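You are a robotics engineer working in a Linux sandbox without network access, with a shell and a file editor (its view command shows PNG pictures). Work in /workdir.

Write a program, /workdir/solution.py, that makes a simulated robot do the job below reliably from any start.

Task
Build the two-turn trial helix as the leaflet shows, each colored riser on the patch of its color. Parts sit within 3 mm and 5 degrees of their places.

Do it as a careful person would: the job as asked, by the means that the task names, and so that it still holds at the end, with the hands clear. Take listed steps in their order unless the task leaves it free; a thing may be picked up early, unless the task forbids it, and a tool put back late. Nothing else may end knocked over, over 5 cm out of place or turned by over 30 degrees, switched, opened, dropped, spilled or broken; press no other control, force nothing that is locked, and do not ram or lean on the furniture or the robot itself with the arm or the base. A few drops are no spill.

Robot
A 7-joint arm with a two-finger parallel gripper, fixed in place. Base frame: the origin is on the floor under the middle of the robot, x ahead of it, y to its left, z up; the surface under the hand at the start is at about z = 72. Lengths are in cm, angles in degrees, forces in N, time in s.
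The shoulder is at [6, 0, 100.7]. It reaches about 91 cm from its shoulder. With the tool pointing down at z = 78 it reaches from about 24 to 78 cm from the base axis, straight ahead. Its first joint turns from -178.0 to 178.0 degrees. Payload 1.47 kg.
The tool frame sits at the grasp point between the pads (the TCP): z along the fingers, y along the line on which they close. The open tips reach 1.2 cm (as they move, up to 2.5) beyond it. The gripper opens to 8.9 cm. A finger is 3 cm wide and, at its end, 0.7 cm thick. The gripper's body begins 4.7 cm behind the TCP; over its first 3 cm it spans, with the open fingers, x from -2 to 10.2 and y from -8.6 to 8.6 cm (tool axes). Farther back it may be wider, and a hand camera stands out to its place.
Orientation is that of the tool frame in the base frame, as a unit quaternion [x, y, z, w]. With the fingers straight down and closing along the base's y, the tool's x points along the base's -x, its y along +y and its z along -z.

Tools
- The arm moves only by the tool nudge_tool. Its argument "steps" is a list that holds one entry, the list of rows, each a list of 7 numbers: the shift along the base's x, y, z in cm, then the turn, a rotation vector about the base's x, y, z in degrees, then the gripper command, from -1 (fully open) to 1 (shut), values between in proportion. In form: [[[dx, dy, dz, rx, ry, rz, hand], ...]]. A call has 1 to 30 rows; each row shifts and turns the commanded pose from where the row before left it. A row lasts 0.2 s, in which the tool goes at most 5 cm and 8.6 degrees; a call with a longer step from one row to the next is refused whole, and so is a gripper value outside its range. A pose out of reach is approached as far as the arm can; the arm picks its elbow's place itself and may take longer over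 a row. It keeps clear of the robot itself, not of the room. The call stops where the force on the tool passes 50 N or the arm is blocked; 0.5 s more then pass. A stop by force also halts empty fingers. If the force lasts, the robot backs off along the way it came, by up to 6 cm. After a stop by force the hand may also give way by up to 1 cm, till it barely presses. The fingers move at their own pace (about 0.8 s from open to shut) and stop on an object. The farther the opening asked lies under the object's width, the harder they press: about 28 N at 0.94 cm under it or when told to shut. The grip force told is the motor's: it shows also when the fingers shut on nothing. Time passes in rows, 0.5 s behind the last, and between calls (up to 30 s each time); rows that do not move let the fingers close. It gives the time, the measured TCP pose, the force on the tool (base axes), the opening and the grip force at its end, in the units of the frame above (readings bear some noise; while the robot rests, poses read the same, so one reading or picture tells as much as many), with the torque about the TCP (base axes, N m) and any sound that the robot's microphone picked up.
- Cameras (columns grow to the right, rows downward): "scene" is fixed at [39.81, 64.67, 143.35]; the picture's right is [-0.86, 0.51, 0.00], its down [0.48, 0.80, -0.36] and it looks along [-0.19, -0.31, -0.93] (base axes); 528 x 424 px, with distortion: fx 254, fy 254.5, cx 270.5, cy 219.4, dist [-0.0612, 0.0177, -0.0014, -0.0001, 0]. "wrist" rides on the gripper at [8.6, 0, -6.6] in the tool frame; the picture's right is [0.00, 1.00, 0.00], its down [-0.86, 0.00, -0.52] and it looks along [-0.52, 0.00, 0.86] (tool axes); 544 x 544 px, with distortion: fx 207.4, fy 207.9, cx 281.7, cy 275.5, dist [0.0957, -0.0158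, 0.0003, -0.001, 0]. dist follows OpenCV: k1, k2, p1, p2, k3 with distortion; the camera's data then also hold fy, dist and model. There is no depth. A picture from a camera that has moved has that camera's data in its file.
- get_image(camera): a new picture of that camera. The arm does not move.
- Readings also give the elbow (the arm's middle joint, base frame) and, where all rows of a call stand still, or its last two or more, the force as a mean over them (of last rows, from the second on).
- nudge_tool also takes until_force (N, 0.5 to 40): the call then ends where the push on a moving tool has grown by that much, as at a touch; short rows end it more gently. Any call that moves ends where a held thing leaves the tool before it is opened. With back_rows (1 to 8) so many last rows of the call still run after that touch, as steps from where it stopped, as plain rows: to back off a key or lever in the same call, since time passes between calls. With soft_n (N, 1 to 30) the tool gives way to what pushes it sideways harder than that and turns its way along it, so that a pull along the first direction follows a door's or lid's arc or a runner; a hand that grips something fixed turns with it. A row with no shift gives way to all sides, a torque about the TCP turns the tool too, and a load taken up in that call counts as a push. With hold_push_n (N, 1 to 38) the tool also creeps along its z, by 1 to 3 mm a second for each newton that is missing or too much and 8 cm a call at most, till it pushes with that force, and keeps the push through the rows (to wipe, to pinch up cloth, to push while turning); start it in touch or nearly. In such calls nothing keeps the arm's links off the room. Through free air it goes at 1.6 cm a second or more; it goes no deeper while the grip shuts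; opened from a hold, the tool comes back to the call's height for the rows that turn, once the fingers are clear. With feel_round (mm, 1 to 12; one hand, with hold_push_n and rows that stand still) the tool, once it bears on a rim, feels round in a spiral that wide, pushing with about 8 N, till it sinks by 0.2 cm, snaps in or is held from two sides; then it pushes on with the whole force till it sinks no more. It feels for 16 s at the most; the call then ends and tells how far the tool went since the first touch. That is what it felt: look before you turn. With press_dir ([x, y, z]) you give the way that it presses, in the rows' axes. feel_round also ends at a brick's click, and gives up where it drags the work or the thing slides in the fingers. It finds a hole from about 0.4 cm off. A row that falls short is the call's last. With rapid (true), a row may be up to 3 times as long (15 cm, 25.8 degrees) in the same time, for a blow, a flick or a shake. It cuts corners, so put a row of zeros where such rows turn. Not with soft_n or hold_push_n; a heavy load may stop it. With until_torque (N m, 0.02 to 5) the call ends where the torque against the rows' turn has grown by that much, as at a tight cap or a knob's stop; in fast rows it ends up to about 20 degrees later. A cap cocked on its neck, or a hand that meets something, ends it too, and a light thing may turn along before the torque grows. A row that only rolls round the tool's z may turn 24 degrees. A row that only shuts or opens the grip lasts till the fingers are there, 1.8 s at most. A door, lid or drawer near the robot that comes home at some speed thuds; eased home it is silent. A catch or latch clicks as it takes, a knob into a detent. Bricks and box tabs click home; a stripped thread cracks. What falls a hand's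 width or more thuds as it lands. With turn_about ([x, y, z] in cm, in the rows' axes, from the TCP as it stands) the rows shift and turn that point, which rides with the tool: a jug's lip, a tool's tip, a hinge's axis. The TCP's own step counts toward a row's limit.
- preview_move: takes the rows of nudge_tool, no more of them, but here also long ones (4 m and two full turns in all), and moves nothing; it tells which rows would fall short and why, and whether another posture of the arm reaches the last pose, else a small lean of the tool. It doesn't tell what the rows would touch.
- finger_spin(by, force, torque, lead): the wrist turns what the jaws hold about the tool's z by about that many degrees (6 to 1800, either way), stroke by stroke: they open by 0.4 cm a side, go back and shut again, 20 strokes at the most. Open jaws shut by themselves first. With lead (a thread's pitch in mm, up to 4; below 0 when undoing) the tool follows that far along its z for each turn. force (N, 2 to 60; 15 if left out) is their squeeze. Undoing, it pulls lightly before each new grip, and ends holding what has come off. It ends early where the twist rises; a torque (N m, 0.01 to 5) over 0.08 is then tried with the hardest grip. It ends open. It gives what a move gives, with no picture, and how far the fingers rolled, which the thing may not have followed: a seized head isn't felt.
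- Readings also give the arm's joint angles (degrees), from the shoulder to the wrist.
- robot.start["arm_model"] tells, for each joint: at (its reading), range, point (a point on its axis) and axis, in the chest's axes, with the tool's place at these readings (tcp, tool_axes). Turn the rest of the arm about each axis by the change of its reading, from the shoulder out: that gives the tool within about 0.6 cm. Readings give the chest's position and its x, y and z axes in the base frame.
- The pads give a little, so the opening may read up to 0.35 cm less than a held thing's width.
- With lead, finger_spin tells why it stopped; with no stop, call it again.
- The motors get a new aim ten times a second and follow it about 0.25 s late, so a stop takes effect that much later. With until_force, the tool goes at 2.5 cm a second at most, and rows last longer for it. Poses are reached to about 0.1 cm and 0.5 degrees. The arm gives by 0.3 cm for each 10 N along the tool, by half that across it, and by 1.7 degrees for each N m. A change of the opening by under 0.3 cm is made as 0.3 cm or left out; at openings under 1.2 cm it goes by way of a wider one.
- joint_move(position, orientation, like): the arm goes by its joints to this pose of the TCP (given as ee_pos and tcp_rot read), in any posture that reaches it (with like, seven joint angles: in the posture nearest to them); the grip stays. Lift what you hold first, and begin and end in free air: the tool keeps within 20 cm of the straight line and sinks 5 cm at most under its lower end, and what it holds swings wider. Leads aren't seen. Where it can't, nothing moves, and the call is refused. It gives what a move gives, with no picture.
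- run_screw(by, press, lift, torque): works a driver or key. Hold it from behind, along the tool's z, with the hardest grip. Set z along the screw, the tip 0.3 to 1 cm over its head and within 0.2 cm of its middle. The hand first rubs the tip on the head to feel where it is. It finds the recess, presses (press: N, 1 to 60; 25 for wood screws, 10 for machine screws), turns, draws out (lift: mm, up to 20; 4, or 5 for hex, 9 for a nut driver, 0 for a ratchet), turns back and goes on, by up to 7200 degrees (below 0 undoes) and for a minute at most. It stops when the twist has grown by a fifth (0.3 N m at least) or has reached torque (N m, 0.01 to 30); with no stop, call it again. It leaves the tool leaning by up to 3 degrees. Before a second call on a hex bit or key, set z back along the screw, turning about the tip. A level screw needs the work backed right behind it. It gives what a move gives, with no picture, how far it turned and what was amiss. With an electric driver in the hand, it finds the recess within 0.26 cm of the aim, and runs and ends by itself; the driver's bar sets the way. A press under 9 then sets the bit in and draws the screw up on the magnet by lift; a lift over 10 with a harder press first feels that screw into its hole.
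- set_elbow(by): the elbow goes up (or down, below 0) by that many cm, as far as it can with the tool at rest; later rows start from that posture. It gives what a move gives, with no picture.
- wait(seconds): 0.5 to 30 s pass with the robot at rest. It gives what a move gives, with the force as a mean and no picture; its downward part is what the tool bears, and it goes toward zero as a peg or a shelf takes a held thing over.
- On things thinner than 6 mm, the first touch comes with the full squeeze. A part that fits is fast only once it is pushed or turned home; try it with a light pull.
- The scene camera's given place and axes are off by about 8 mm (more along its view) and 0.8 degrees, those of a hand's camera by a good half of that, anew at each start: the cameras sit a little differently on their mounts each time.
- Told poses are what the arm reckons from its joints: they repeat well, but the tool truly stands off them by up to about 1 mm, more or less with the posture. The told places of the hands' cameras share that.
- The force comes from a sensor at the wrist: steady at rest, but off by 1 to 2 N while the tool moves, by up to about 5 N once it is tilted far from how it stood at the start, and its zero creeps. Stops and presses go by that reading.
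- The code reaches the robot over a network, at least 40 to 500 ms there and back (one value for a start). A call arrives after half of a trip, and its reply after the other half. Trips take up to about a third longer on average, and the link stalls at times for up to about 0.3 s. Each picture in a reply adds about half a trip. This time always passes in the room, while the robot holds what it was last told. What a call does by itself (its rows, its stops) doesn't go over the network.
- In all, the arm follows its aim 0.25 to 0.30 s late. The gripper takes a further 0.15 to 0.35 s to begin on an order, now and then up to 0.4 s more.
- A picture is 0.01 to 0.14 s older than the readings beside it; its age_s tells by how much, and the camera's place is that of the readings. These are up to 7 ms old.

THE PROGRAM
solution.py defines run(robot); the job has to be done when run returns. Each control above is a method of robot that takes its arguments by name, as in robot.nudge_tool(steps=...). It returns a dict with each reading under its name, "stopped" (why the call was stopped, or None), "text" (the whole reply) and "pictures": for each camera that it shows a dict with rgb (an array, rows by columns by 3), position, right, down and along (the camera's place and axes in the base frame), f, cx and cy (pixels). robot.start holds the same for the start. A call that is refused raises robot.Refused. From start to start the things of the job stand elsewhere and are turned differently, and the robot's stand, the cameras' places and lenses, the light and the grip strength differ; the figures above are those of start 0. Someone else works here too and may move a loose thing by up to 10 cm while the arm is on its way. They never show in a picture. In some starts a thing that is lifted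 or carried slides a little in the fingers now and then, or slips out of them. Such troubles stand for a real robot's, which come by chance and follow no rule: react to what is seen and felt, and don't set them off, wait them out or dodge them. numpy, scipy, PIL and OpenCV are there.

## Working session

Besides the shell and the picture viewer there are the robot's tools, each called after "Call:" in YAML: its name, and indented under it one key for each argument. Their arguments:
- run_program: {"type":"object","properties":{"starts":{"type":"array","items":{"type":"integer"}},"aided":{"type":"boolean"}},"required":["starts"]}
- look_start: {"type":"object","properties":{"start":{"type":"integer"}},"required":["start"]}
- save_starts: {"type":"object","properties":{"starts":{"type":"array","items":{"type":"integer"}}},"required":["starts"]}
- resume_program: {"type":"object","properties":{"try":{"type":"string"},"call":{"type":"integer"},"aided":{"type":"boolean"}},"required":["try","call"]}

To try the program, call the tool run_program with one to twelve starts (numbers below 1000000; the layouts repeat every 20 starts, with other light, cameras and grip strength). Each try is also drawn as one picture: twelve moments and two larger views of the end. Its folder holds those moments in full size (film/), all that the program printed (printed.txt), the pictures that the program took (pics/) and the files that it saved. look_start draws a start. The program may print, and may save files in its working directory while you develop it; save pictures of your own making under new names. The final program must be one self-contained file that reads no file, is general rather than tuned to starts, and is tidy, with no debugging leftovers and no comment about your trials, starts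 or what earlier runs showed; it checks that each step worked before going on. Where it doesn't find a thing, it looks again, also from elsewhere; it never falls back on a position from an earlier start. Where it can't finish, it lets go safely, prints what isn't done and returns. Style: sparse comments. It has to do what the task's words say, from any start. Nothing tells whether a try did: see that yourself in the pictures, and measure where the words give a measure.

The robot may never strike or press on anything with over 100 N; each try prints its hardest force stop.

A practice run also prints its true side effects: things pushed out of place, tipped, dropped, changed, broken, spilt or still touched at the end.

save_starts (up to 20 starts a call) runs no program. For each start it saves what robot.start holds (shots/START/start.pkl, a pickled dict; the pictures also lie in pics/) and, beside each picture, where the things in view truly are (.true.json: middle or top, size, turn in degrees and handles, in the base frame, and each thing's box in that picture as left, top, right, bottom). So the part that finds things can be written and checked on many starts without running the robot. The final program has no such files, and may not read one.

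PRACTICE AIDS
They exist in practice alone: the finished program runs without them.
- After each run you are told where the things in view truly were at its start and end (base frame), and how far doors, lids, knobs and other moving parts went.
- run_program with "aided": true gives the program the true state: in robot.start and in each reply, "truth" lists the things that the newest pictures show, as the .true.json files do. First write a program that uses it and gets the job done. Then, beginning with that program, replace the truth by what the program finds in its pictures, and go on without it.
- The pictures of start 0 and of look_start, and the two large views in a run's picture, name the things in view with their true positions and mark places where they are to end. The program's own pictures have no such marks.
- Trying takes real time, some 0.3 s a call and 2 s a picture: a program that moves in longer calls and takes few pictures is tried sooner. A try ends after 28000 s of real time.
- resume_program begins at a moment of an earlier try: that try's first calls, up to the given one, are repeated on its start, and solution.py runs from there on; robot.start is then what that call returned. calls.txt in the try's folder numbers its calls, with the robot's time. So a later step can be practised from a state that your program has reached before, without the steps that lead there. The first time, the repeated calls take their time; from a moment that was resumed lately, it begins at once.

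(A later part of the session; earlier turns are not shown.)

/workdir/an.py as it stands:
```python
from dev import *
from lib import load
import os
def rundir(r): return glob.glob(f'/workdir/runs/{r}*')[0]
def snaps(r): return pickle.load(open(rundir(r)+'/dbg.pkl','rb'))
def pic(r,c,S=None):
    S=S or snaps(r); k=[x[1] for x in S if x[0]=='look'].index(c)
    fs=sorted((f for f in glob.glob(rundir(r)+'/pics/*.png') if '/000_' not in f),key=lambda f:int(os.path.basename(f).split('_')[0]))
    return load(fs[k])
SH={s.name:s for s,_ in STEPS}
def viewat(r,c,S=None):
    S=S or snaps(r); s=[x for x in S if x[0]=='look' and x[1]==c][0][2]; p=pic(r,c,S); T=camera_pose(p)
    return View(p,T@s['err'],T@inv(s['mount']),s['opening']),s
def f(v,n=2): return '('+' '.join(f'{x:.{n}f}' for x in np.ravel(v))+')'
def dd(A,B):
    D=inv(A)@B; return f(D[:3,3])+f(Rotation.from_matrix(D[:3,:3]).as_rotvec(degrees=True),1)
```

View /workdir/v/a.png

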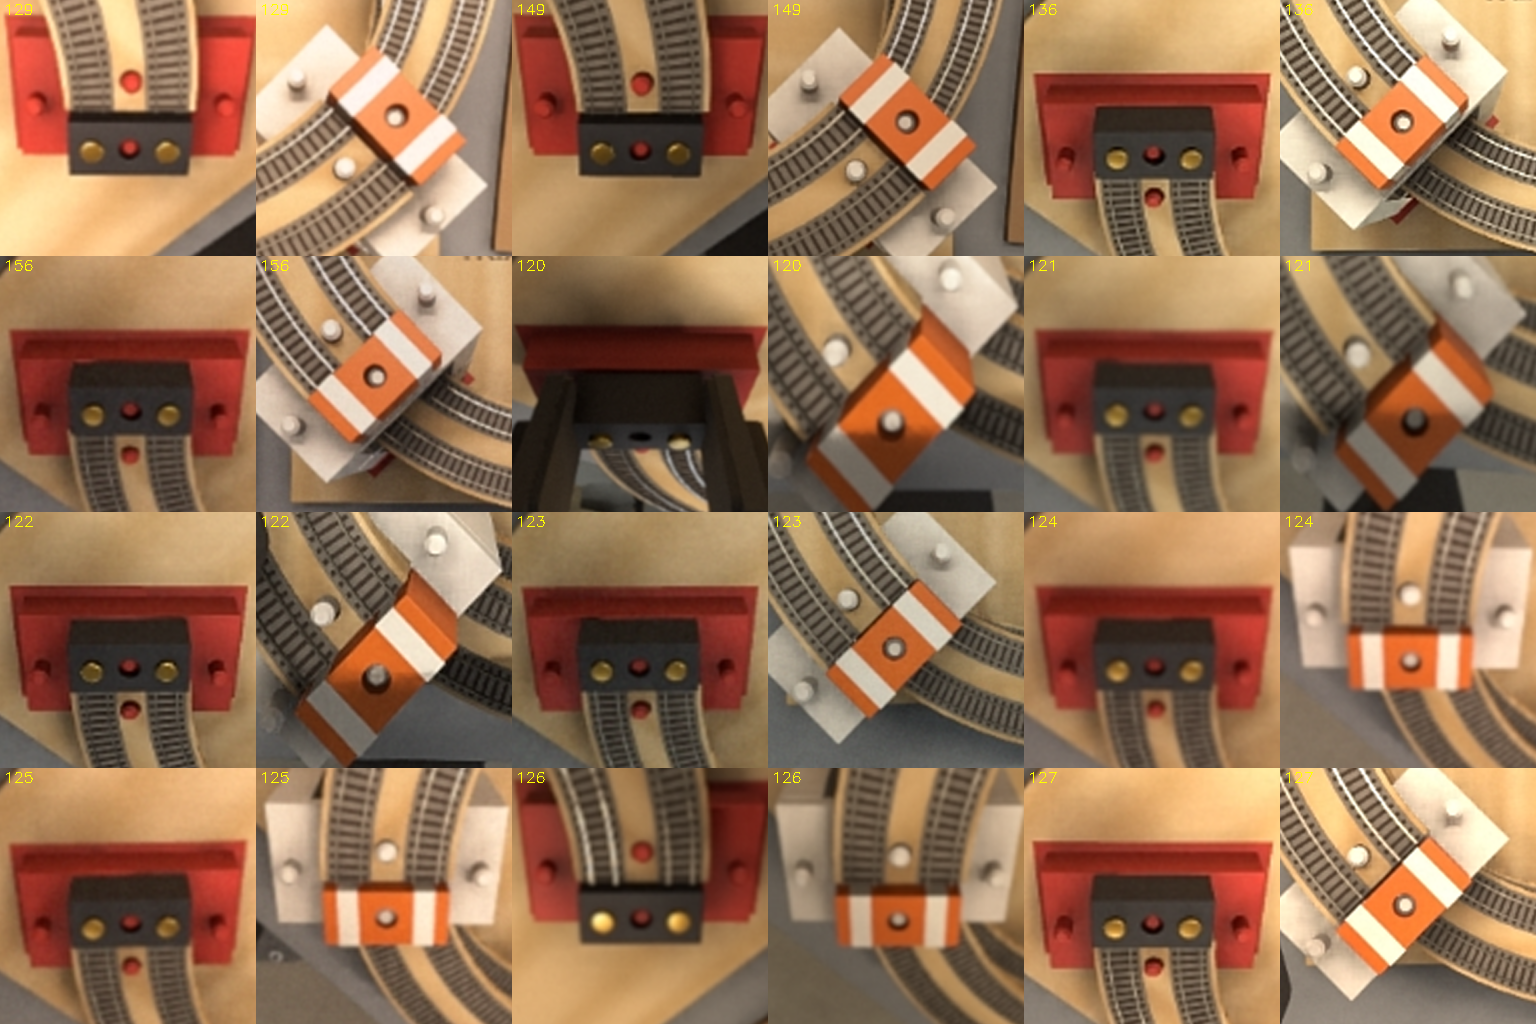

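Call:
run_program:
  starts: [128,130,131,132,133,134,135,137,138,139,469,576]

```text
start 128: the program ran to its end; ended at 881 s after 581 calls; force stops 0; side effects: none; picture: runs/032_start128/film.png
truly, at the start (base frame, cm): helix baseboard middle [51.0, 29.6, 72.8], turned -134.0 degrees; red riser middle [59.0, 37.9, 74.3], turned -44.0 degrees; yellow riser middle [42.7, 37.5, 74.8], turned -134.0 degrees; green riser middle [59.7, 21.3, 75.4], turned -134.0 degrees; blue riser middle [43.1, 21.2, 75.9], turned -44.0 degrees; arch riser middle [10.5, 44.4, 75.5], turned 46.0 degrees; arch riser middle [16.6, 38.5, 75.5], turned 46.0 degrees; arch riser middle [51.6, 1.2, 75.5], turned -48.0 degrees; arch riser middle [59.4, -2.8, 75.5], turned 45.0 degrees; arch riser middle [65.4, -8.8, 75.5], turned 45.0 degrees; roadbed arc middle [22.4, 44.4, 74.2], turned -44.0 degrees; roadbed arc middle [65.3, 3.1, 74.2], turned -45.0 degrees; roadbed arc middle [26.7, 48.8, 74.2], turned -44.0 degrees; roadbed arc middle [69.6, 7.4, 74.2], turned -45.0 degrees; roadbed arc middle [30.9, 53.1, 74.2], turned -44.0 degrees; roadbed arc middle [73.9, 11.7, 74.2], turned -45.0 degrees
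truly, at the end (base frame, cm): helix baseboard middle [51.1, 29.6, 72.8], turned -134.0 degrees; red riser middle [50.7, 41.6, 74.3], turned 92.0 degrees; yellow riser middle [39.1, 29.3, 74.8], turned -179.0 degrees; green riser middle [51.4, 17.6, 75.4], turned -89.0 degrees; blue riser middle [63.1, 29.9, 75.9], turned 1.0 degrees; arch riser middle [39.1, 29.3, 78.3], turned 1.0 degrees; arch riser middle [50.8, 41.6, 77.2], turned 91.0 degrees; arch riser middle [51.4, 17.6, 79.4], turned 91.0 degrees; arch riser middle [63.1, 29.9, 80.5], turned 1.0 degrees; arch riser middle [50.8, 41.6, 81.6], turned 91.0 degrees; roadbed arc middle [43.9, 22.0, 80.8], turned 136.0 degrees; roadbed arc middle [58.4, 37.2, 83.0], turned -44.0 degrees; roadbed arc middle [43.4, 36.9, 79.7], turned 46.0 degrees; roadbed arc middle [58.7, 22.3, 81.9], turned -134.0 degrees; roadbed arc middle [43.9, 22.0, 76.4], turned 137.0 degrees; roadbed arc middle [58.7, 22.4, 77.5], turned -133.0 degrees
The helix is built.

start 130: the program ran to its end; ended at 995 s after 583 calls; force stops 0; side effects: none; picture: runs/032_start130/film.png
truly, at the start (base frame, cm): helix baseboard middle [51.0, 29.9, 72.8], turned -45.0 degrees; red riser middle [42.9, 38.0, 74.3], turned 45.0 degrees; yellow riser middle [42.8, 21.8, 74.8], turned -45.0 degrees; green riser middle [59.5, 38.3, 75.4], turned -45.0 degrees; blue riser middle [59.1, 21.7, 75.9], turned 45.0 degrees; arch riser middle [24.6, 33.0, 75.5], turned -47.0 degrees; arch riser middle [20.1, 42.1, 75.5], turned 43.0 degrees; arch riser middle [56.9, 6.7, 75.5], turned 45.0 degrees; arch riser middle [62.9, 0.7, 75.5], turned 45.0 degrees; arch riser middle [66.3, -8.1, 75.2], turned 73.0 degrees;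 roadbed arc middle [26.2, 47.7, 74.2], turned -47.0 degrees; roadbed arc middle [68.8, 6.6, 74.2], turned -45.0 degrees; roadbed arc middle [30.7, 51.9, 74.2], turned -47.0 degrees; roadbed arc middle [73.1, 10.9, 74.2], turned -45.0 degrees; roadbed arc middle [35.1, 56.0, 74.2], turned -47.0 degrees; roadbed arc middle [77.4, 15.2, 74.2], turned -45.0 degrees
truly, at the end (base frame, cm): helix baseboard middle [51.0, 29.9, 72.8], turned -45.0 degrees; yellow riser middle [51.0, 17.9, 74.8], turned 90.0 degrees; green riser middle [63.1, 29.9, 75.4], turned 0.0 degrees; blue riser middle [51.1, 41.9, 75.9], turned 90.0 degrees; arch riser middle [51.1, 41.9, 80.5], turned -90.0 degrees; arch riser middle [39.1, 30.0, 77.2], turned 0.0 degrees; arch riser middle [51.0, 18.0, 78.3], turned 91.0 degrees; arch riser middle [63.1, 29.9, 79.4], turned -1.0 degrees; arch riser middle [39.1, 30.0, 81.6], turned 0.0 degrees; roadbed arc middle [58.5, 22.5, 76.4], turned -135.0 degrees; roadbed arc middle [43.6, 22.6, 79.7], turned 135.0 degrees; roadbed arc middle [43.7, 37.4, 78.6], turned 45.0 degrees; roadbed arc middle [58.5, 22.5, 80.8], turned -135.0 degrees; roadbed arc middle [58.5, 37.3, 77.5], turned -45.0 degrees; roadbed arc middle [58.5, 37.3, 81.9], turned -45.0 degrees; roadbed arc middle [43.6, 22.6, 75.3], turned 135.0 degrees
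The helix is built.

start 131: the program ran to its end; ended at 897 s after 579 calls; force stops 0; side effects: none; picture: runs/032_start131/film.png
truly, at the start (base frame, cm): helix baseboard middle [46.7, 34.0, 72.8], turned -45.0 degrees; red riser middle [38.5, 42.1, 74.3], turned 45.0 degrees; yellow riser middle [38.5, 25.8, 74.8], turned -45.0 degrees; green riser middle [55.1, 42.4, 75.4], turned -45.0 degrees; blue riser middle [54.8, 25.8, 75.9], turned 45.0 degrees; arch riser middle [11.2, 62.8, 75.2], turned 21.0 degrees; arch riser middle [11.5, 46.4, 75.5], turned 92.0 degrees; arch riser middle [53.4, 10.3, 75.5], turned 45.0 degrees; arch riser middle [59.4, 4.3, 75.5], turned 45.0 degrees; arch riser middle [62.2, -3.7, 75.5], turned -24.0 degrees; roadbed arc middle [21.6, 51.6, 74.2], turned -46.0 degrees; roadbed arc middle [65.3, 10.1, 74.2], turned -45.0 degrees; roadbed arc middle [25.9, 55.9, 74.2], turned -46.0 degrees; roadbed arc middle [69.6, 14.4, 74.2], turned -45.0 degrees; roadbed arc middle [30.3, 60.1, 74.2], turned -46.0 degrees; roadbed arc middle [73.9, 18.8, 74.2], turned -45.0 degrees
truly, at the end (base frame, cm): helix baseboard middle [46.7, 34.0, 72.8], turned -45.0 degrees; red riser middle [34.6, 34.0, 74.3], turned 0.0 degrees; yellow riser middle [46.7, 22.0, 74.8], turned 90.0 degrees; green riser middle [58.7, 34.0, 75.4], turned 0.0 degrees; blue riser middle [46.7, 46.0, 75.9], turned 90.0 degrees; arch riser middle [34.7, 34.0, 81.6], turned 0.0 degrees; arch riser middle [34.7, 34.0, 77.2], turned 0.0 degrees; arch riser middle [58.7, 34.0, 79.4], turned 0.0 degrees; arch riser middle [46.7, 46.0, 80.5], turned 90.0 degrees; arch riser middle [46.8, 22.0, 78.3], turned 90.0 degrees; roadbed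 arc middle [54.2, 26.6, 76.4], turned -135.0 degrees; roadbed arc middle [54.2, 26.6, 80.8], turned -135.0 degrees; roadbed arc middle [39.3, 41.4, 78.6], turned 45.0 degrees; roadbed arc middle [39.3, 26.6, 79.7], turned 135.0 degrees; roadbed arc middle [54.2, 41.4, 77.5], turned -45.0 degrees; roadbed arc middle [54.1, 41.5, 81.9], turned -45.0 degrees
The helix is built.

start 132: the program ran to its end; ended at 985 s after 638 calls; force stops 0; side effects: none; picture: runs/032_start132/film.png
truly, at the start (base frame, cm): helix baseboard middle [46.1, 26.2, 72.8], turned -42.0 degrees; red riser middle [37.5, 33.9, 74.3], turned 48.0 degrees; yellow riser middle [38.3, 17.6, 74.8], turned -42.0 degrees; green riser middle [54.1, 35.0, 75.4], turned -42.0 degrees; blue riser middle [54.6, 18.4, 75.9], turned 48.0 degrees; arch riser middle [10.5, 43.2, 75.5], turned 47.0 degrees; arch riser middle [14.7, 59.3, 75.2], turned 97.0 degrees; arch riser middle [53.4, 3.2, 75.5], turned 45.0 degrees; arch riser middle [57.8, -4.9, 75.5], turned 5.0 degrees; arch riser middle [65.4, -8.8, 75.5], turned 45.0 degrees; roadbed arc middle [23.3, 45.4, 74.2], turned -43.0 degrees; roadbed arc middle [65.3, 3.1, 74.2], turned -45.0 degrees; roadbed arc middle [27.5, 49.8, 74.2], turned -43.0 degrees; roadbed arc middle [69.6, 7.4, 74.2], turned -45.0 degrees; roadbed arc middle [31.6, 54.3, 74.2], turned -43.0 degrees; roadbed arc middle [73.9, 11.7, 74.2], turned -45.0 degrees
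truly, at the end (base frame, cm): helix baseboard middle [46.1, 26.2, 72.8], turned -42.0 degrees; red riser middle [34.1, 25.6, 74.3], turned 3.0 degrees; yellow riser middle [46.7, 14.2, 74.8], turned 93.0 degrees; green riser middle [58.1, 26.8, 75.4], turned 3.0 degrees; blue riser middle [45.5, 38.1, 75.9], turned 92.0 degrees; arch riser middle [46.7, 14.2, 78.3], turned 93.0 degrees; arch riser middle [34.2, 25.6, 81.6], turned 3.0 degrees; arch riser middle [58.1, 26.8, 79.4], turned 3.0 degrees; arch riser middle [34.2, 25.7, 77.2], turned 3.0 degrees; arch riser middle [45.5, 38.2, 80.5], turned 92.0 degrees; roadbed arc middle [53.9, 19.2, 80.8], turned -132.0 degrees; roadbed arc middle [38.3, 33.3, 78.6], turned 48.0 degrees; roadbed arc middle [39.1, 18.5, 79.7], turned 138.0 degrees; roadbed arc middle [53.1, 34.0, 77.5], turned -42.0 degrees; roadbed arc middle [53.9, 19.2, 76.4], turned -132.0 degrees; roadbed arc middle [53.2, 34.0, 81.9], turned -42.0 degrees
Trying again: the fingers missed the track bumper.
Trying again: the track bumper is no longer in its place.
The helix is built.

start 133: the program ran to its end; ended at 981 s after 655 calls; force stops 0; side effects: none; picture: runs/032_start133/film.png
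truly, at the start (base frame, cm): helix baseboard middle [42.2, 31.5, 72.8], turned -47.0 degrees; red riser middle [34.4, 39.9, 74.3], turned 43.0 degrees; yellow riser middle [33.7, 23.7, 74.8], turned -47.0 degrees; green riser middle [51.0, 39.6, 75.4], turned -47.0 degrees; blue riser middle [50.0, 23.0, 75.9], turned 43.0 degrees; arch riser middle [4.0, 48.7, 75.5], turned -108.0 degrees; arch riser middle [10.4, 44.9, 75.5], turned 46.0 degrees; arch riser middle [53.1, 1.2, 75.5], turned -122.0 degrees; arch riser middle [58.2, -2.1, 75.5], turned 52.0 degrees; arch riser middle [61.4, -9.5, 75.5], turned -26.0 degrees; roadbed arc middle [16.2, 50.9, 74.2], turned -44.0 degrees; roadbed arc middle [63.3, 4.4, 74.2], turned -38.0 degrees; roadbed arc middle [20.5, 55.3, 74.2], turned -44.0 degrees; roadbed arc middle [67.0, 9.2, 74.2], turned -38.0 degrees; roadbed arc middle [24.7, 59.6, 74.2], turned -44.0 degrees; roadbed arc middle [70.8, 14.1, 74.2], turned -38.0 degrees
truly, at the end (base frame, cm): helix baseboard middle [42.2, 31.5, 72.8], turned -47.0 degrees; yellow riser middle [41.7, 19.5, 74.8], turned 88.0 degrees; green riser middle [54.2, 31.0, 75.4], turned -3.0 degrees; blue riser middle [42.7, 43.5, 75.9], turned 87.0 degrees; arch riser middle [41.7, 19.5, 78.3], turned -92.0 degrees; arch riser middle [54.2, 31.0, 79.4], turned -3.0 degrees; arch riser middle [30.2, 32.1, 81.6], turned 178.0 degrees; arch riser middle [42.7, 43.5, 80.5], turned 87.0 degrees; arch riser middle [30.3, 32.1, 77.2], turned -2.0 degrees; roadbed arc middle [50.0, 38.7, 81.9], turned -48.0 degrees; roadbed arc middle [50.0, 38.6, 77.5], turned -47.0 degrees; roadbed arc middle [49.3, 23.8, 80.8], turned -137.0 degrees; roadbed arc middle [34.5, 24.4, 79.7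], turned 132.0 degrees; roadbed arc middle [34.5, 24.4, 75.3], turned 132.0 degrees; roadbed arc middle [35.1, 39.3, 78.6], turned 43.0 degrees; roadbed arc middle [35.1, 39.3, 83.0], turned 42.0 degrees
Trying again: the part has slipped out of the fingers.
The helix is built.

start 134: the program ran to its end; ended at 1044 s after 601 calls; force stops 0; side effects: none; picture: runs/032_start134/film.png
truly, at the start (base frame, cm): helix baseboard middle [53.7, 32.3, 72.8], turned 44.0 degrees; red riser middle [45.4, 24.4, 74.3], turned 134.0 degrees; yellow riser middle [61.6, 24.0, 74.8], turned 44.0 degrees; green riser middle [45.4, 41.0, 75.4], turned 44.0 degrees; blue riser middle [62.0, 40.3, 75.9], turned 134.0 degrees; arch riser middle [7.1, 47.0, 75.5], turned 61.0 degrees; arch riser middle [17.0, 39.6, 75.5], turned 45.0 degrees; arch riser middle [53.4, 3.2, 75.5], turned 45.0 degrees; arch riser middle [56.8, -4.4, 75.2], turned 44.0 degrees; arch riser middle [64.7, -11.2, 75.5], turned -81.0 degrees; roadbed arc middle [22.8, 45.5, 74.2], turned -45.0 degrees; roadbed arc middle [65.3, 3.0, 74.2], turned -45.0 degrees; roadbed arc middle [27.1, 49.8, 74.2], turned -45.0 degrees; roadbed arc middle [69.6, 7.4, 74.2], turned -45.0 degrees; roadbed arc middle [31.5, 54.1, 74.2], turned -45.0 degrees; roadbed arc middle [73.9, 11.7, 74.2], turned -45.0 degrees
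truly, at the end (base frame, cm): helix baseboard middle [53.7, 32.3, 72.8], turned 44.0 degrees; red riser middle [53.4, 20.4, 74.3], turned -91.0 degrees; yellow riser middle [65.7, 32.1, 74.8], turned -1.0 degrees; green riser middle [54.0, 44.4, 75.4], turned 89.0 degrees; blue riser middle [41.7, 32.6, 75.9], turned 179.0 degrees; arch riser middle [53.5, 20.4, 77.2], turned 89.0 degrees; arch riser middle [65.7, 32.1, 78.3], turned -2.0 degrees; arch riser middle [54.0, 44.4, 79.4], turned 89.0 degrees; arch riser middle [53.5, 20.4, 81.6], turned 89.0 degrees; arch riser middle [41.8, 32.6, 80.5], turned -2.0 degrees; roadbed arc middle [61.3, 39.6, 76.4], turned -47.0 degrees; roadbed arc middle [46.2, 25.2, 83.0], turned 134.0 degrees; roadbed arc middle [61.3, 39.6, 80.8], turned -47.0 degrees; roadbed arc middle [46.5, 40.0, 81.9], turned 44.0 degrees; roadbed arc middle [61.0, 24.8, 79.7], turned -136.0 degrees; roadbed arc middle [46.5, 40.0, 77.5], turned 44.0 degrees
The helix is built.

start 135: the program ran to its end; ended at 1155 s after 655 calls; force stops 0; side effects: none; picture: runs/032_start135/film.png
truly, at the start (base frame, cm): helix baseboard middle [35.4, 37.3, 72.8], turned -43.0 degrees; red riser middle [26.9, 45.1, 74.3], turned 47.0 degrees; yellow riser middle [27.6, 28.8, 74.8], turned -43.0 degrees; green riser middle [43.5, 46.1, 75.4], turned -43.0 degrees; blue riser middle [43.8, 29.5, 75.9], turned 47.0 degrees; arch riser middle [-4.1, 56.6, 75.4], turned -93.0 degrees; arch riser middle [6.3, 50.2, 75.5], turned 45.0 degrees; arch riser middle [43.5, 11.7, 75.5], turned -115.0 degrees; arch riser middle [48.8, 7.8, 75.5], turned 45.0 degrees; arch riser middle [54.8, 1.8, 75.5], turned 45.0 degrees;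 roadbed arc middle [12.2, 56.1, 74.2], turned -45.0 degrees; roadbed arc middle [54.7, 13.7, 74.2], turned -45.0 degrees; roadbed arc middle [16.5, 60.4, 74.2], turned -45.0 degrees; roadbed arc middle [59.0, 18.0, 74.2], turned -45.0 degrees; roadbed arc middle [20.8, 64.7, 74.2], turned -45.0 degrees; roadbed arc middle [63.3, 22.3, 74.2], turned -45.0 degrees
truly, at the end (base frame, cm): helix baseboard middle [35.4, 37.3, 72.8], turned -43.0 degrees; yellow riser middle [35.9, 25.4, 74.8], turned -88.0 degrees; green riser middle [47.4, 37.9, 75.4], turned -178.0 degrees; blue riser middle [34.9, 49.4, 75.9], turned 93.0 degrees; arch riser middle [23.4, 36.9, 81.6], turned 2.0 degrees; arch riser middle [34.9, 49.4, 80.5], turned 92.0 degrees; arch riser middle [47.4, 37.9, 79.4], turned -178.0 degrees; arch riser middle [36.0, 25.4, 78.3], turned 93.0 degrees; arch riser middle [23.4, 36.8, 77.2], turned 2.0 degrees; roadbed arc middle [27.7, 44.5, 83.0], turned 48.0 degrees; roadbed arc middle [28.3, 29.7, 79.7], turned 138.0 degrees; roadbed arc middle [42.5, 45.2, 81.9], turned -42.0 degrees; roadbed arc middle [27.7, 44.5, 78.6], turned 48.0 degrees; roadbed arc middle [43.2, 30.3, 80.8], turned -132.0 degrees; roadbed arc middle [43.2, 30.3, 76.4], turned -133.0 degrees; roadbed arc middle [42.5, 45.2, 77.5], turned -43.0 degrees
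Trying again: the fingers met something at the arch riser.
Trying again: the arch riser is no longer in its place.
The helix is built.

start 137: the program ran to its end; ended at 831 s after 574 calls; force stops 0; side effects: none; picture: runs/032_start137/film.png
truly, at the start (base frame, cm): helix baseboard middle [46.6, 33.5, 72.8], turned -52.0 degrees; red riser middle [39.5, 42.5, 74.3], turned 38.0 degrees; yellow riser middle [37.6, 26.4, 74.8], turned -52.0 degrees; green riser middle [56.0, 40.9, 75.4], turned -52.0 degrees; blue riser middle [53.7, 24.5, 75.9], turned 38.0 degrees; arch riser middle [8.6, 53.6, 75.5], turned 49.0 degrees; arch riser middle [15.1, 48.0, 75.5], turned 49.0 degrees; arch riser middle [52.4, 6.6, 75.5], turned 108.0 degrees; arch riser middle [59.9, 2.6, 75.5], turned 43.0 degrees; arch riser middle [65.6, -3.6, 75.5], turned 43.0 degrees; roadbed arc middle [20.5, 54.3, 74.2], turned -41.0 degrees; roadbed arc middle [65.9, 8.2, 74.2], turned -47.0 degrees; roadbed arc middle [24.4, 59.0, 74.2], turned -41.0 degrees; roadbed arc middle [70.4, 12.4, 74.2], turned -47.0 degrees; roadbed arc middle [28.4, 63.6, 74.2], turned -41.0 degrees; roadbed arc middle [74.9, 16.6, 74.2], turned -47.0 degrees
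truly, at the end (base frame, cm): helix baseboard middle [46.6, 33.5, 72.8], turned -52.0 degrees; yellow riser middle [45.2, 21.6, 74.8], turned -97.0 degrees; green riser middle [58.6, 32.1, 75.4], turned 173.0 degrees; blue riser middle [48.0, 45.4, 75.9], turned 83.0 degrees; arch riser middle [45.2, 21.7, 78.3], turned 84.0 degrees; arch riser middle [34.8, 35.0, 77.2], turned -7.0 degrees; arch riser middle [34.8, 35.0, 81.6], turned 173.0 degrees; arch riser middle [58.6, 32.2, 79.4], turned -7.0 degrees; arch riser middle [48.1, 45.5, 80.5], turned 83.0 degrees; roadbed arc middle [38.4, 27.1, 79.7], turned 128.0 degrees; roadbed arc middle [38.4, 27.0, 75.3], turned 128.0 degrees; roadbed arc middle [53.2, 25.4, 80.8], turned -142.0 degrees; roadbed arc middle [54.9, 40.1, 77.5], turned -52.0 degrees; roadbed arc middle [54.9, 40.0, 81.9], turned -52.0 degrees; roadbed arc middle [53.1, 25.3, 76.4], turned -142.0 degrees; roadbed arc middle [40.2, 41.8, 83.0], turned 38.0 degrees
The helix is built.

start 138: the program ran to its end; ended at 852 s after 587 calls; force stops 0; side effects: none; picture: runs/032_start138/film.png
truly, at the start (base frame, cm): helix baseboard middle [46.9, 26.3, 72.8], turned -43.0 degrees; red riser middle [38.5, 34.1, 74.3], turned 47.0 degrees; yellow riser middle [39.0, 17.9, 74.8], turned -43.0 degrees; green riser middle [55.0, 35.1, 75.4], turned -43.0 degrees; blue riser middle [55.3, 18.5, 75.9], turned 47.0 degrees; arch riser middle [6.1, 45.2, 75.2], turned 20.0 degrees; arch riser middle [15.2, 41.1, 75.5], turned 45.0 degrees; arch riser middle [53.4, 3.2, 75.5], turned 45.0 degrees; arch riser middle [58.1, -5.6, 75.5], turned 165.0 degrees; arch riser middle [65.8, -13.6, 75.2], turned 158.0 degrees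; roadbed arc middle [21.1, 46.9, 74.2], turned -45.0 degrees; roadbed arc middle [65.3, 3.1, 74.2], turned -45.0 degrees; roadbed arc middle [25.4, 51.2, 74.2], turned -45.0 degrees; roadbed arc middle [69.6, 7.4, 74.2], turned -45.0 degrees; roadbed arc middle [29.7, 55.5, 74.2], turned -45.0 degrees; roadbed arc middle [73.9, 11.7, 74.2], turned -45.0 degrees
truly, at the end (base frame, cm): helix baseboard middle [46.9, 26.3, 72.8], turned -43.0 degrees; red riser middle [34.9, 25.9, 74.3], turned 2.0 degrees; yellow riser middle [47.3, 14.4, 74.8], turned 92.0 degrees; green riser middle [58.9, 26.8, 75.4], turned 2.0 degrees; blue riser middle [46.4, 38.4, 75.9], turned 92.0 degrees; arch riser middle [35.0, 25.9, 81.6], turned 3.0 degrees; arch riser middle [47.4, 14.4, 78.3], turned 92.0 degrees; arch riser middle [58.9, 26.8, 79.4], turned 2.0 degrees; arch riser middle [35.0, 25.9, 77.2], turned -178.0 degrees; arch riser middle [46.4, 38.4, 80.5], turned -88.0 degrees; roadbed arc middle [54.6, 19.2, 80.8], turned -133.0 degrees; roadbed arc middle [39.2, 33.5, 78.6], turned 47.0 degrees; roadbed arc middle [39.8, 18.7, 79.7], turned 137.0 degrees; roadbed arc middle [54.0, 34.1, 77.5], turned -43.0 degrees; roadbed arc middle [54.7, 19.2, 76.4], turned -133.0 degrees; roadbed arc middle [54.0, 34.1, 81.9], turned -43.0 degrees
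The helix is built.

start 139: the program ran to its end; ended at 1125 s after 671 calls; force stops 0; side effects: none; picture: runs/032_start139/film.png
truly, at the start (base frame, cm): helix baseboard middle [36.7, 36.7, 72.8], turned -46.0 degrees; red riser middle [28.8, 45.1, 74.3], turned 44.0 degrees; yellow riser middle [28.4, 28.8, 74.8], turned -46.0 degrees; green riser middle [45.4, 45.0, 75.4], turned -46.0 degrees; blue riser middle [44.7, 28.4, 75.9], turned 44.0 degrees; arch riser middle [-3.9, 55.0, 75.2], turned 34.0 degrees; arch riser middle [6.4, 50.2, 75.5], turned 45.0 degrees; arch riser middle [41.2, 10.4, 75.2], turned -116.0 degrees; arch riser middle [48.8, 7.8, 75.5], turned 45.0 degrees; arch riser middle [54.8, 1.8, 75.5], turned 45.0 degrees; roadbed arc middle [12.2, 56.1, 74.2], turned -45.0 degrees; roadbed arc middle [54.7, 13.6, 74.2], turned -45.0 degrees; roadbed arc middle [16.5, 60.4, 74.2], turned -45.0 degrees; roadbed arc middle [59.0, 18.0, 74.2], turned -45.0 degrees; roadbed arc middle [20.9, 64.7, 74.2], turned -45.0 degrees; roadbed arc middle [63.3, 22.3, 74.2], turned -45.0 degrees
truly, at the end (base frame, cm): helix baseboard middle [36.7, 36.7, 72.8], turned -46.0 degrees; red riser middle [24.8, 37.0, 74.3], turned -2.0 degrees; yellow riser middle [36.5, 24.8, 74.8], turned -92.0 degrees; green riser middle [48.8, 36.4, 75.4], turned 178.0 degrees; blue riser middle [37.0, 48.7, 75.9], turned 88.0 degrees; arch riser middle [24.9, 37.1, 81.6], turned -1.0 degrees; arch riser middle [48.8, 36.5, 79.4], turned -2.0 degrees; arch riser middle [37.1, 48.8, 80.5], turned -92.0 degrees; arch riser middle [24.8, 37.0, 77.2], turned -1.0 degrees; arch riser middle [36.5, 24.8, 78.3], turned 89.0 degrees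; roadbed arc middle [44.1, 29.2, 80.8], turned -137.0 degrees; roadbed arc middle [29.5, 44.4, 83.0], turned 44.0 degrees; roadbed arc middle [29.2, 29.6, 79.7], turned 134.0 degrees; roadbed arc middle [44.4, 44.0, 81.9], turned -46.0 degrees; roadbed arc middle [29.5, 44.4, 78.6], turned 44.0 degrees; roadbed arc middle [44.3, 44.0, 77.5], turned -46.0 degrees
The helix is built.

start 469: the program ran to its end; ended at 1153 s after 623 calls; force stops 0; side effects: none; picture: runs/032_start469/film.png
truly, at the start (base frame, cm): helix baseboard middle [48.0, 33.5, 72.8], turned 47.0 degrees; red riser middle [40.1, 25.1, 74.3], turned 137.0 degrees; yellow riser middle [56.3, 25.6, 74.8], turned 47.0 degrees; green riser middle [39.3, 41.7, 75.4], turned 47.0 degrees; blue riser middle [55.9, 41.8, 75.9], turned 137.0 degrees; arch riser middle [10.7, 56.7, 75.2], turned -13.0 degrees; arch riser middle [19.9, 46.4, 75.2], turned -117.0 degrees; arch riser middle [58.1, 12.3, 75.5], turned 42.0 degrees; arch riser middle [62.4, 6.9, 75.5], turned -120.0 degrees; arch riser middle [69.6, -0.2, 75.5], turned 42.0 degrees; roadbed arc middle [28.6, 55.9, 74.2], turned -46.0 degrees; roadbed arc middle [70.0, 11.6, 74.2], turned -48.0 degrees; roadbed arc middle [33.0, 60.1, 74.2], turned -46.0 degrees; roadbed arc middle [74.5, 15.8, 74.2], turned -48.0 degrees; roadbed arc middle [37.4, 64.3, 74.2], turned -46.0 degrees; roadbed arc middle [79.0, 19.9, 74.2], turned -48.0 degrees
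truly, at the end (base frame, cm): helix baseboard middle [48.0, 33.5, 72.8], turned 47.0 degrees; red riser middle [48.4, 21.5, 74.3], turned -88.0 degrees; yellow riser middle [60.1, 33.8, 74.8], turned 1.0 degrees; green riser middle [47.7, 45.5, 75.4], turned 91.0 degrees; blue riser middle [36.1, 33.2, 75.9], turned -178.0 degrees; arch riser middle [48.4, 21.5, 81.6], turned -88.0 degrees; arch riser middle [36.1, 33.2, 80.5], turned -179.0 degrees; arch riser middle [47.8, 45.5, 79.4], turned 91.0 degrees; arch riser middle [60.1, 33.8, 78.3], turned -179.0 degrees; arch riser middle [48.4, 21.5, 77.2], turned 92.0 degrees; roadbed arc middle [55.7, 26.3, 75.3], turned -133.0 degrees; roadbed arc middle [40.9, 25.9, 78.6], turned 136.0 degrees; roadbed arc middle [55.3, 41.2, 76.4], turned -44.0 degrees; roadbed arc middle [40.5, 40.7, 77.5], turned 47.0 degrees; roadbed arc middle [55.7, 26.2, 79.7], turned -133.0 degrees; roadbed arc middle [55.3, 41.1, 80.8], turned -44.0 degrees
Trying again: the part has slipped out of the fingers.
The helix is built.

start 576: the program ran to its end; ended at 863 s after 572 calls; force stops 0; side effects: none; picture: runs/032_start576/film.png
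truly, at the start (base frame, cm): helix baseboard middle [50.2, 37.5, 72.8], turned -45.0 degrees; red riser middle [42.1, 45.6, 74.3], turned 45.0 degrees; yellow riser middle [42.1, 29.4, 74.8], turned -45.0 degrees; green riser middle [58.7, 46.0, 75.4], turned -45.0 degrees; blue riser middle [58.3, 29.4, 75.9], turned 45.0 degrees; arch riser middle [12.5, 60.0, 75.2], turned -93.0 degrees; arch riser middle [19.0, 48.9, 75.5], turned -100.0 degrees; arch riser middle [56.8, 13.6, 75.5], turned 44.0 degrees; arch riser middle [62.8, 7.5, 75.5], turned 44.0 degrees; arch riser middle [67.3, -1.0, 75.5], turned -68.0 degrees; roadbed arc middle [27.8, 57.0, 74.2], turned -45.0 degrees; roadbed arc middle [68.7, 13.3, 74.2], turned -46.0 degrees; roadbed arc middle [32.1, 61.3, 74.2], turned -45.0 degrees; roadbed arc middle [73.1, 17.6, 74.2], turned -46.0 degrees; roadbed arc middle [36.4, 65.6, 74.2], turned -45.0 degrees; roadbed arc middle [77.4, 21.8, 74.2], turned -46.0 degrees
truly, at the end (base frame, cm): helix baseboard middle [50.2, 37.5, 72.8], turned -45.0 degrees; yellow riser middle [50.2, 25.5, 74.8], turned 90.0 degrees; green riser middle [62.2, 37.5, 75.4], turned 0.0 degrees; blue riser middle [50.2, 49.5, 75.9], turned 90.0 degrees; arch riser middle [38.2, 37.6, 81.6], turned -180.0 degrees; arch riser middle [38.2, 37.5, 77.2], turned -180.0 degrees; arch riser middle [50.2, 25.5, 78.3], turned 90.0 degrees; arch riser middle [62.2, 37.5, 79.4], turned 0.0 degrees; arch riser middle [50.3, 49.6, 80.5], turned 90.0 degrees; roadbed arc middle [42.8, 45.0, 78.6], turned 45.0 degrees; roadbed arc middle [42.8, 30.1, 75.3], turned 135.0 degrees; roadbed arc middle [57.6, 44.9, 77.5], turned -45.0 degrees; roadbed arc middle [57.6, 30.1, 76.4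], turned -135.0 degrees; roadbed arc middle [42.8, 30.2, 79.7], turned 135.0 degrees; roadbed arc middle [57.6, 30.1, 80.8], turned -135.0 degrees; roadbed arc middle [42.9, 45.0, 83.0], turned 45.0 degrees
The helix is built.
```

```bash
cd /workdir && export OMP_NUM_THREADS=1 OPENBLAS_NUM_THREADS=1 && python3 t_end.py 032 128:51.1,29.6,91 130:51.0,29.9,180 131:46.7,34.0,180 132:46.1,26.2,183 133:42.2,31.5,178 134:53.7,32.3,269 135:35.4,37.3,182 137:46.6,33.5,173 138:46.9,26.3,182 139:36.7,36.7,179 469:48.0,33.5,272 576:50.2,37.5,180
```

```text
128 feeder 0.89/87 (-0.00 -0.01 -0.00)(-0.1 0.0 0.2)
128 track  0.82/380 (-0.01 -0.03 -0.05)(0.3 0.2 -0.5)
130 feeder 0.87/107 (-0.01 -0.04 -0.01)(0.2 -0.0 0.3)
130 track  0.73/420 (0.01 -0.03 -0.01)(-0.0 0.0 -0.8)
131 feeder 0.86/107 (0.03 -0.03 -0.00)(0.1 -0.0 -0.1)
131 track  0.81/332 (-0.02 -0.05 -0.01)(0.2 0.2 -0.3)
132 feeder 0.82/107 (0.08 -0.06 -0.00)(0.1 -0.0 0.3)
132 track  0.73/404 (-0.03 0.06 0.01)(0.4 0.2 0.8)
133 feeder 0.91/107 (0.01 -0.03 -0.01)(-0.0 0.0 -0.1)
133 track  0.84/382 (0.06 -0.03 -0.09)(0.8 0.0 0.4)
134 feeder 0.80/107 (-0.00 0.03 -0.01)(0.0 0.0 0.3)
134 track  0.82/440 (-0.05 0.03 0.01)(-0.2 0.4 -0.3)
135 feeder 0.87/107 (-0.03 0.01 -0.01)(0.1 0.0 0.4)
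135 track  0.79/325 (-0.05 -0.03 0.02)(0.6 0.1 0.2)
137 feeder 0.76/107 (0.00 -0.07 -0.01)(-0.1 -0.1 -0.3)
137 track  0.77/381 (-0.06 0.00 0.00)(0.6 -0.2 -0.4)
138 feeder 0.90/107 (0.04 -0.04 -0.01)(-0.1 -0.0 0.3)
138 track  0.78/397 (-0.10 -0.05 -0.02)(0.2 -0.0 0.4)
139 feeder 0.82/107 (-0.01 -0.04 -0.01)(0.1 -0.1 0.7)
139 track  0.78/346 (-0.08 -0.04 -0.02)(0.5 -0.0 0.3)
469 feeder 0.95/86 (0.03 0.06 0.00)(-0.2 0.0 0.0)
469 track  0.82/404 (-0.07 0.08 -0.00)(0.3 -0.0 -0.2)
576 feeder 0.88/107 (-0.03 -0.02 -0.01)(0.2 -0.1 -0.1)
576 track  0.80/383 (-0.01 -0.05 -0.03)(-0.0 0.3 -0.3)
```

View /workdir/v/a.png

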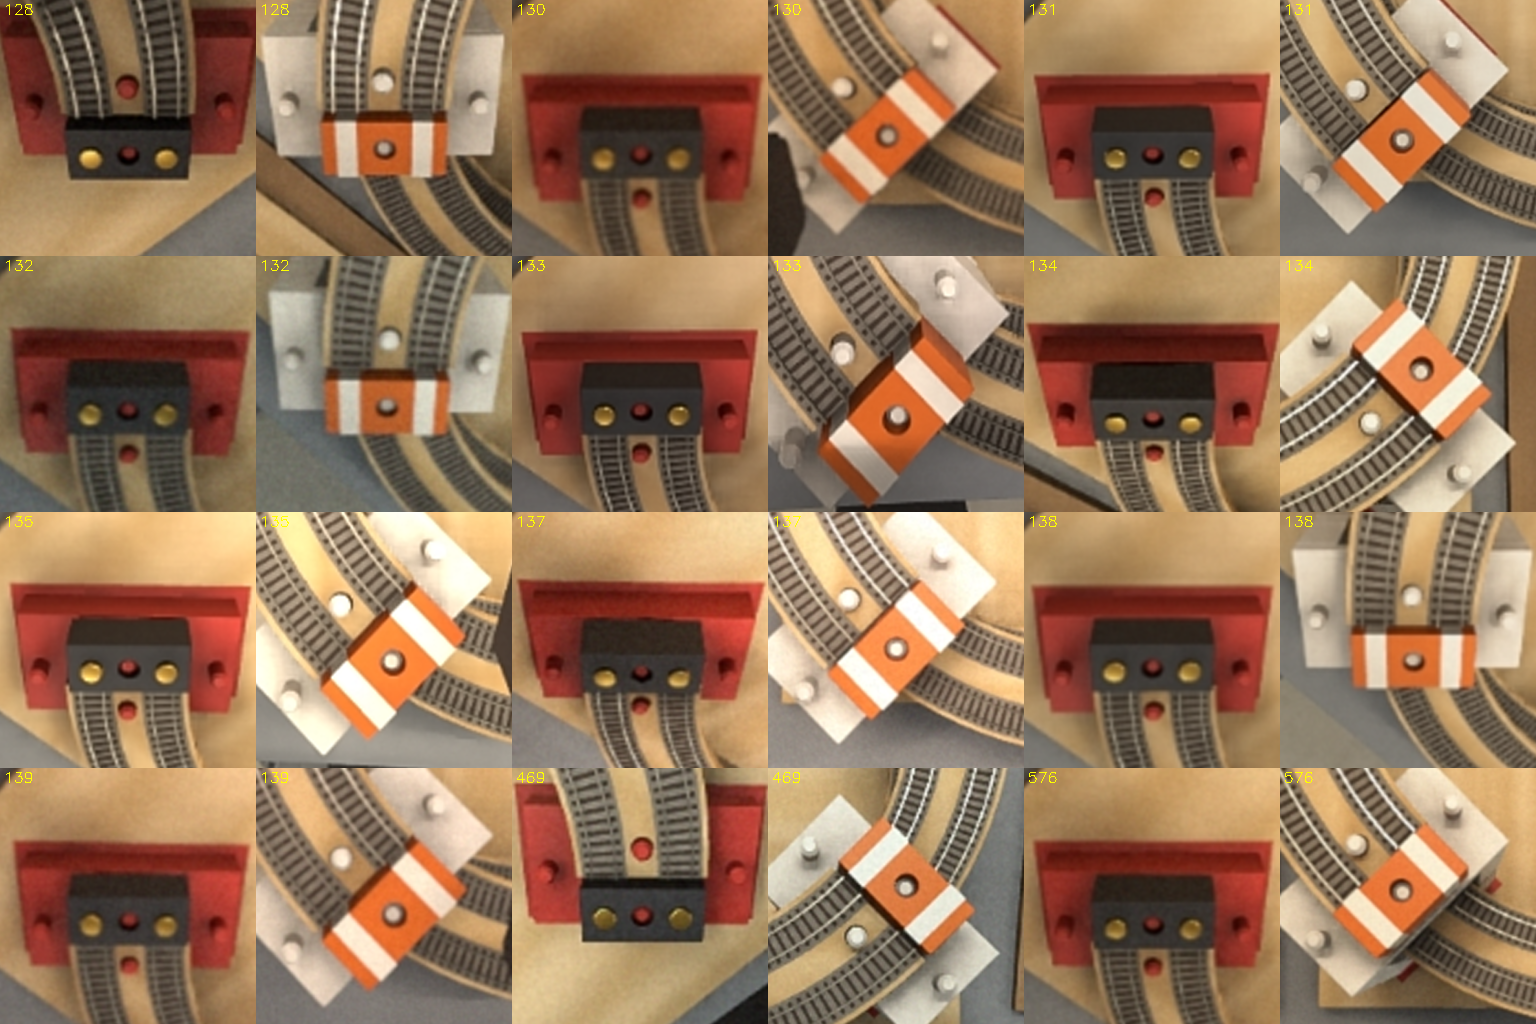

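View /workdir/runs/032_start469/film.png

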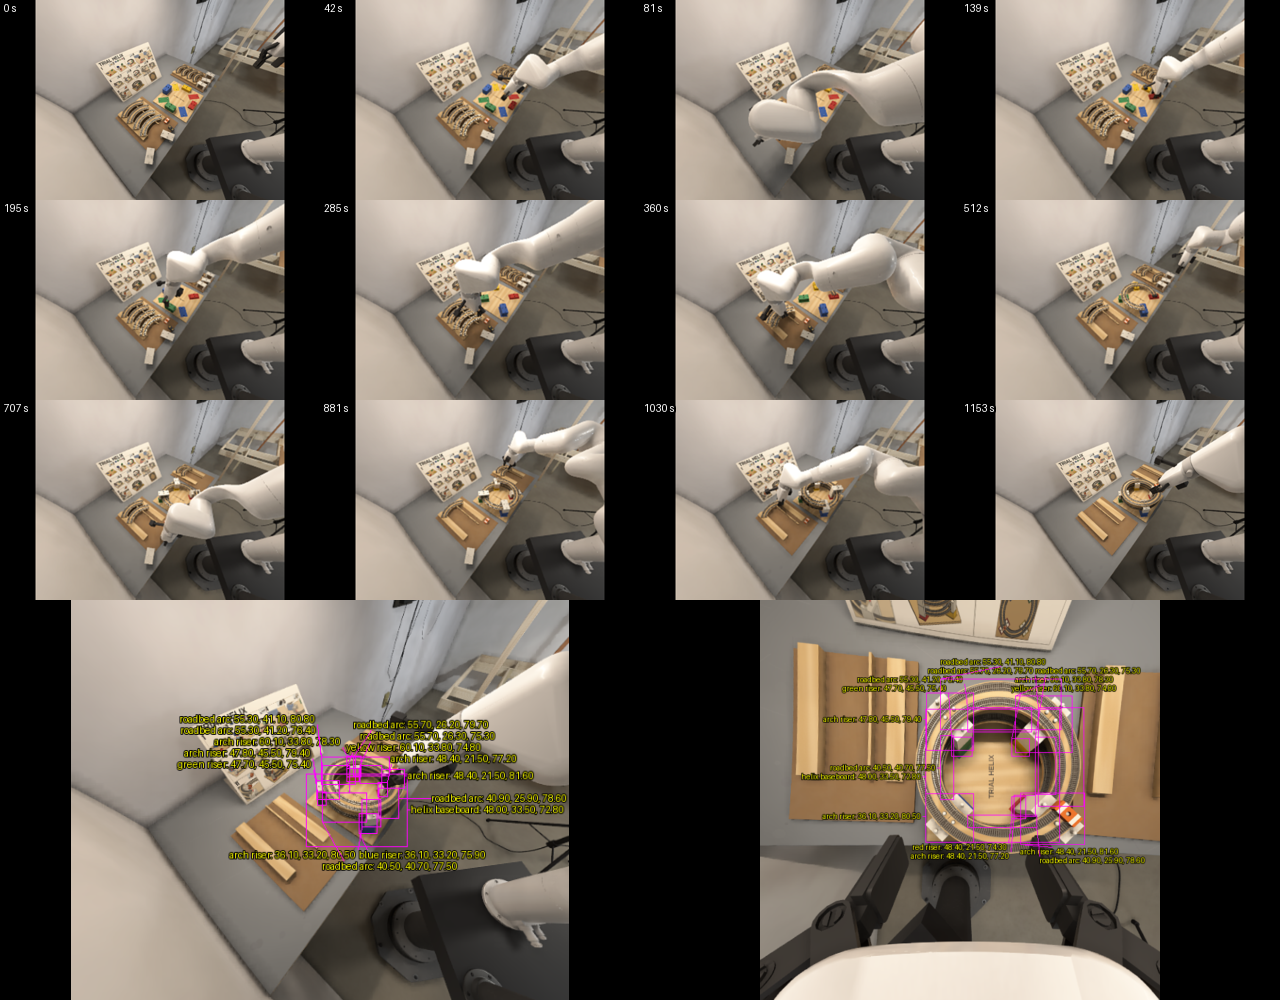

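```bash
cd /workdir && cmp solution.py runs/032_start576/solution.py && cmp solution.py runs/031_start129/solution.py && echo same; grep -nE "open\(|pickle|imread|imwrite|np\.load|np\.save|truth|sleep|dbg|TODO" solution.py; echo ---; grep -n "print(" solution.py | grep -v "_print("; echo ---; grep -n "^import\|^from" solution.py; echo ---; grep -n "#" solution.py; awk 'length>120' solution.py | wc -l; python3 -m pyflakes solution.py 2>&1 | head -5; grep -h "Trying again" runs/03[12]_*/printed.txt | sort | uniq -c
```

```text
same
---
1846:                print(f"Trying again: {setback}.")
1866:        print(f"Stopped: {reason}.")
1869:    print(f"Not built in: {', '.join(undone)}." if undone else "The helix is built.")
---
6:import collections
7:import contextlib
8:import functools
9:import itertools
11:import cv2
12:import numpy as np
13:from scipy.ndimage import gaussian_filter1d, maximum_filter
14:from scipy.optimize import linear_sum_assignment
15:from scipy.spatial.transform import Rotation
---
27:# Colours as log(red / green), log(blue / green) and the spread of each.
36:# ---------------------------------------------------------------- poses and solids
207:# ---------------------------------------------------------------- the parts' shapes
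401:# The leaflet's stand and the bench's two ends, seen from the middle between the racks.
448:# ---------------------------------------------------------------- seeing
450:# The share of its edges by which a thing counts as found, and under which it counts as gone.
770:# ---------------------------------------------------------------- finding a part that has tumbled
869:# ---------------------------------------------------------------- the arm
1092:# ---------------------------------------------------------------- ways to hold a part and to move it
1098:# The ways that a part can lie, each with a cost for how far that is from upright.
1275:# ---------------------------------------------------------------- what is on the table
1555:# ---------------------------------------------------------------- building
0
python3.13: No module named pyflakes
      2 Trying again: the arch riser is no longer in its place.
      1 Trying again: the fingers met something at the arch riser.
      1 Trying again: the fingers missed the track bumper.
      4 Trying again: the part has slipped out of the fingers.
      1 Trying again: the track bumper is no longer in its place.
```

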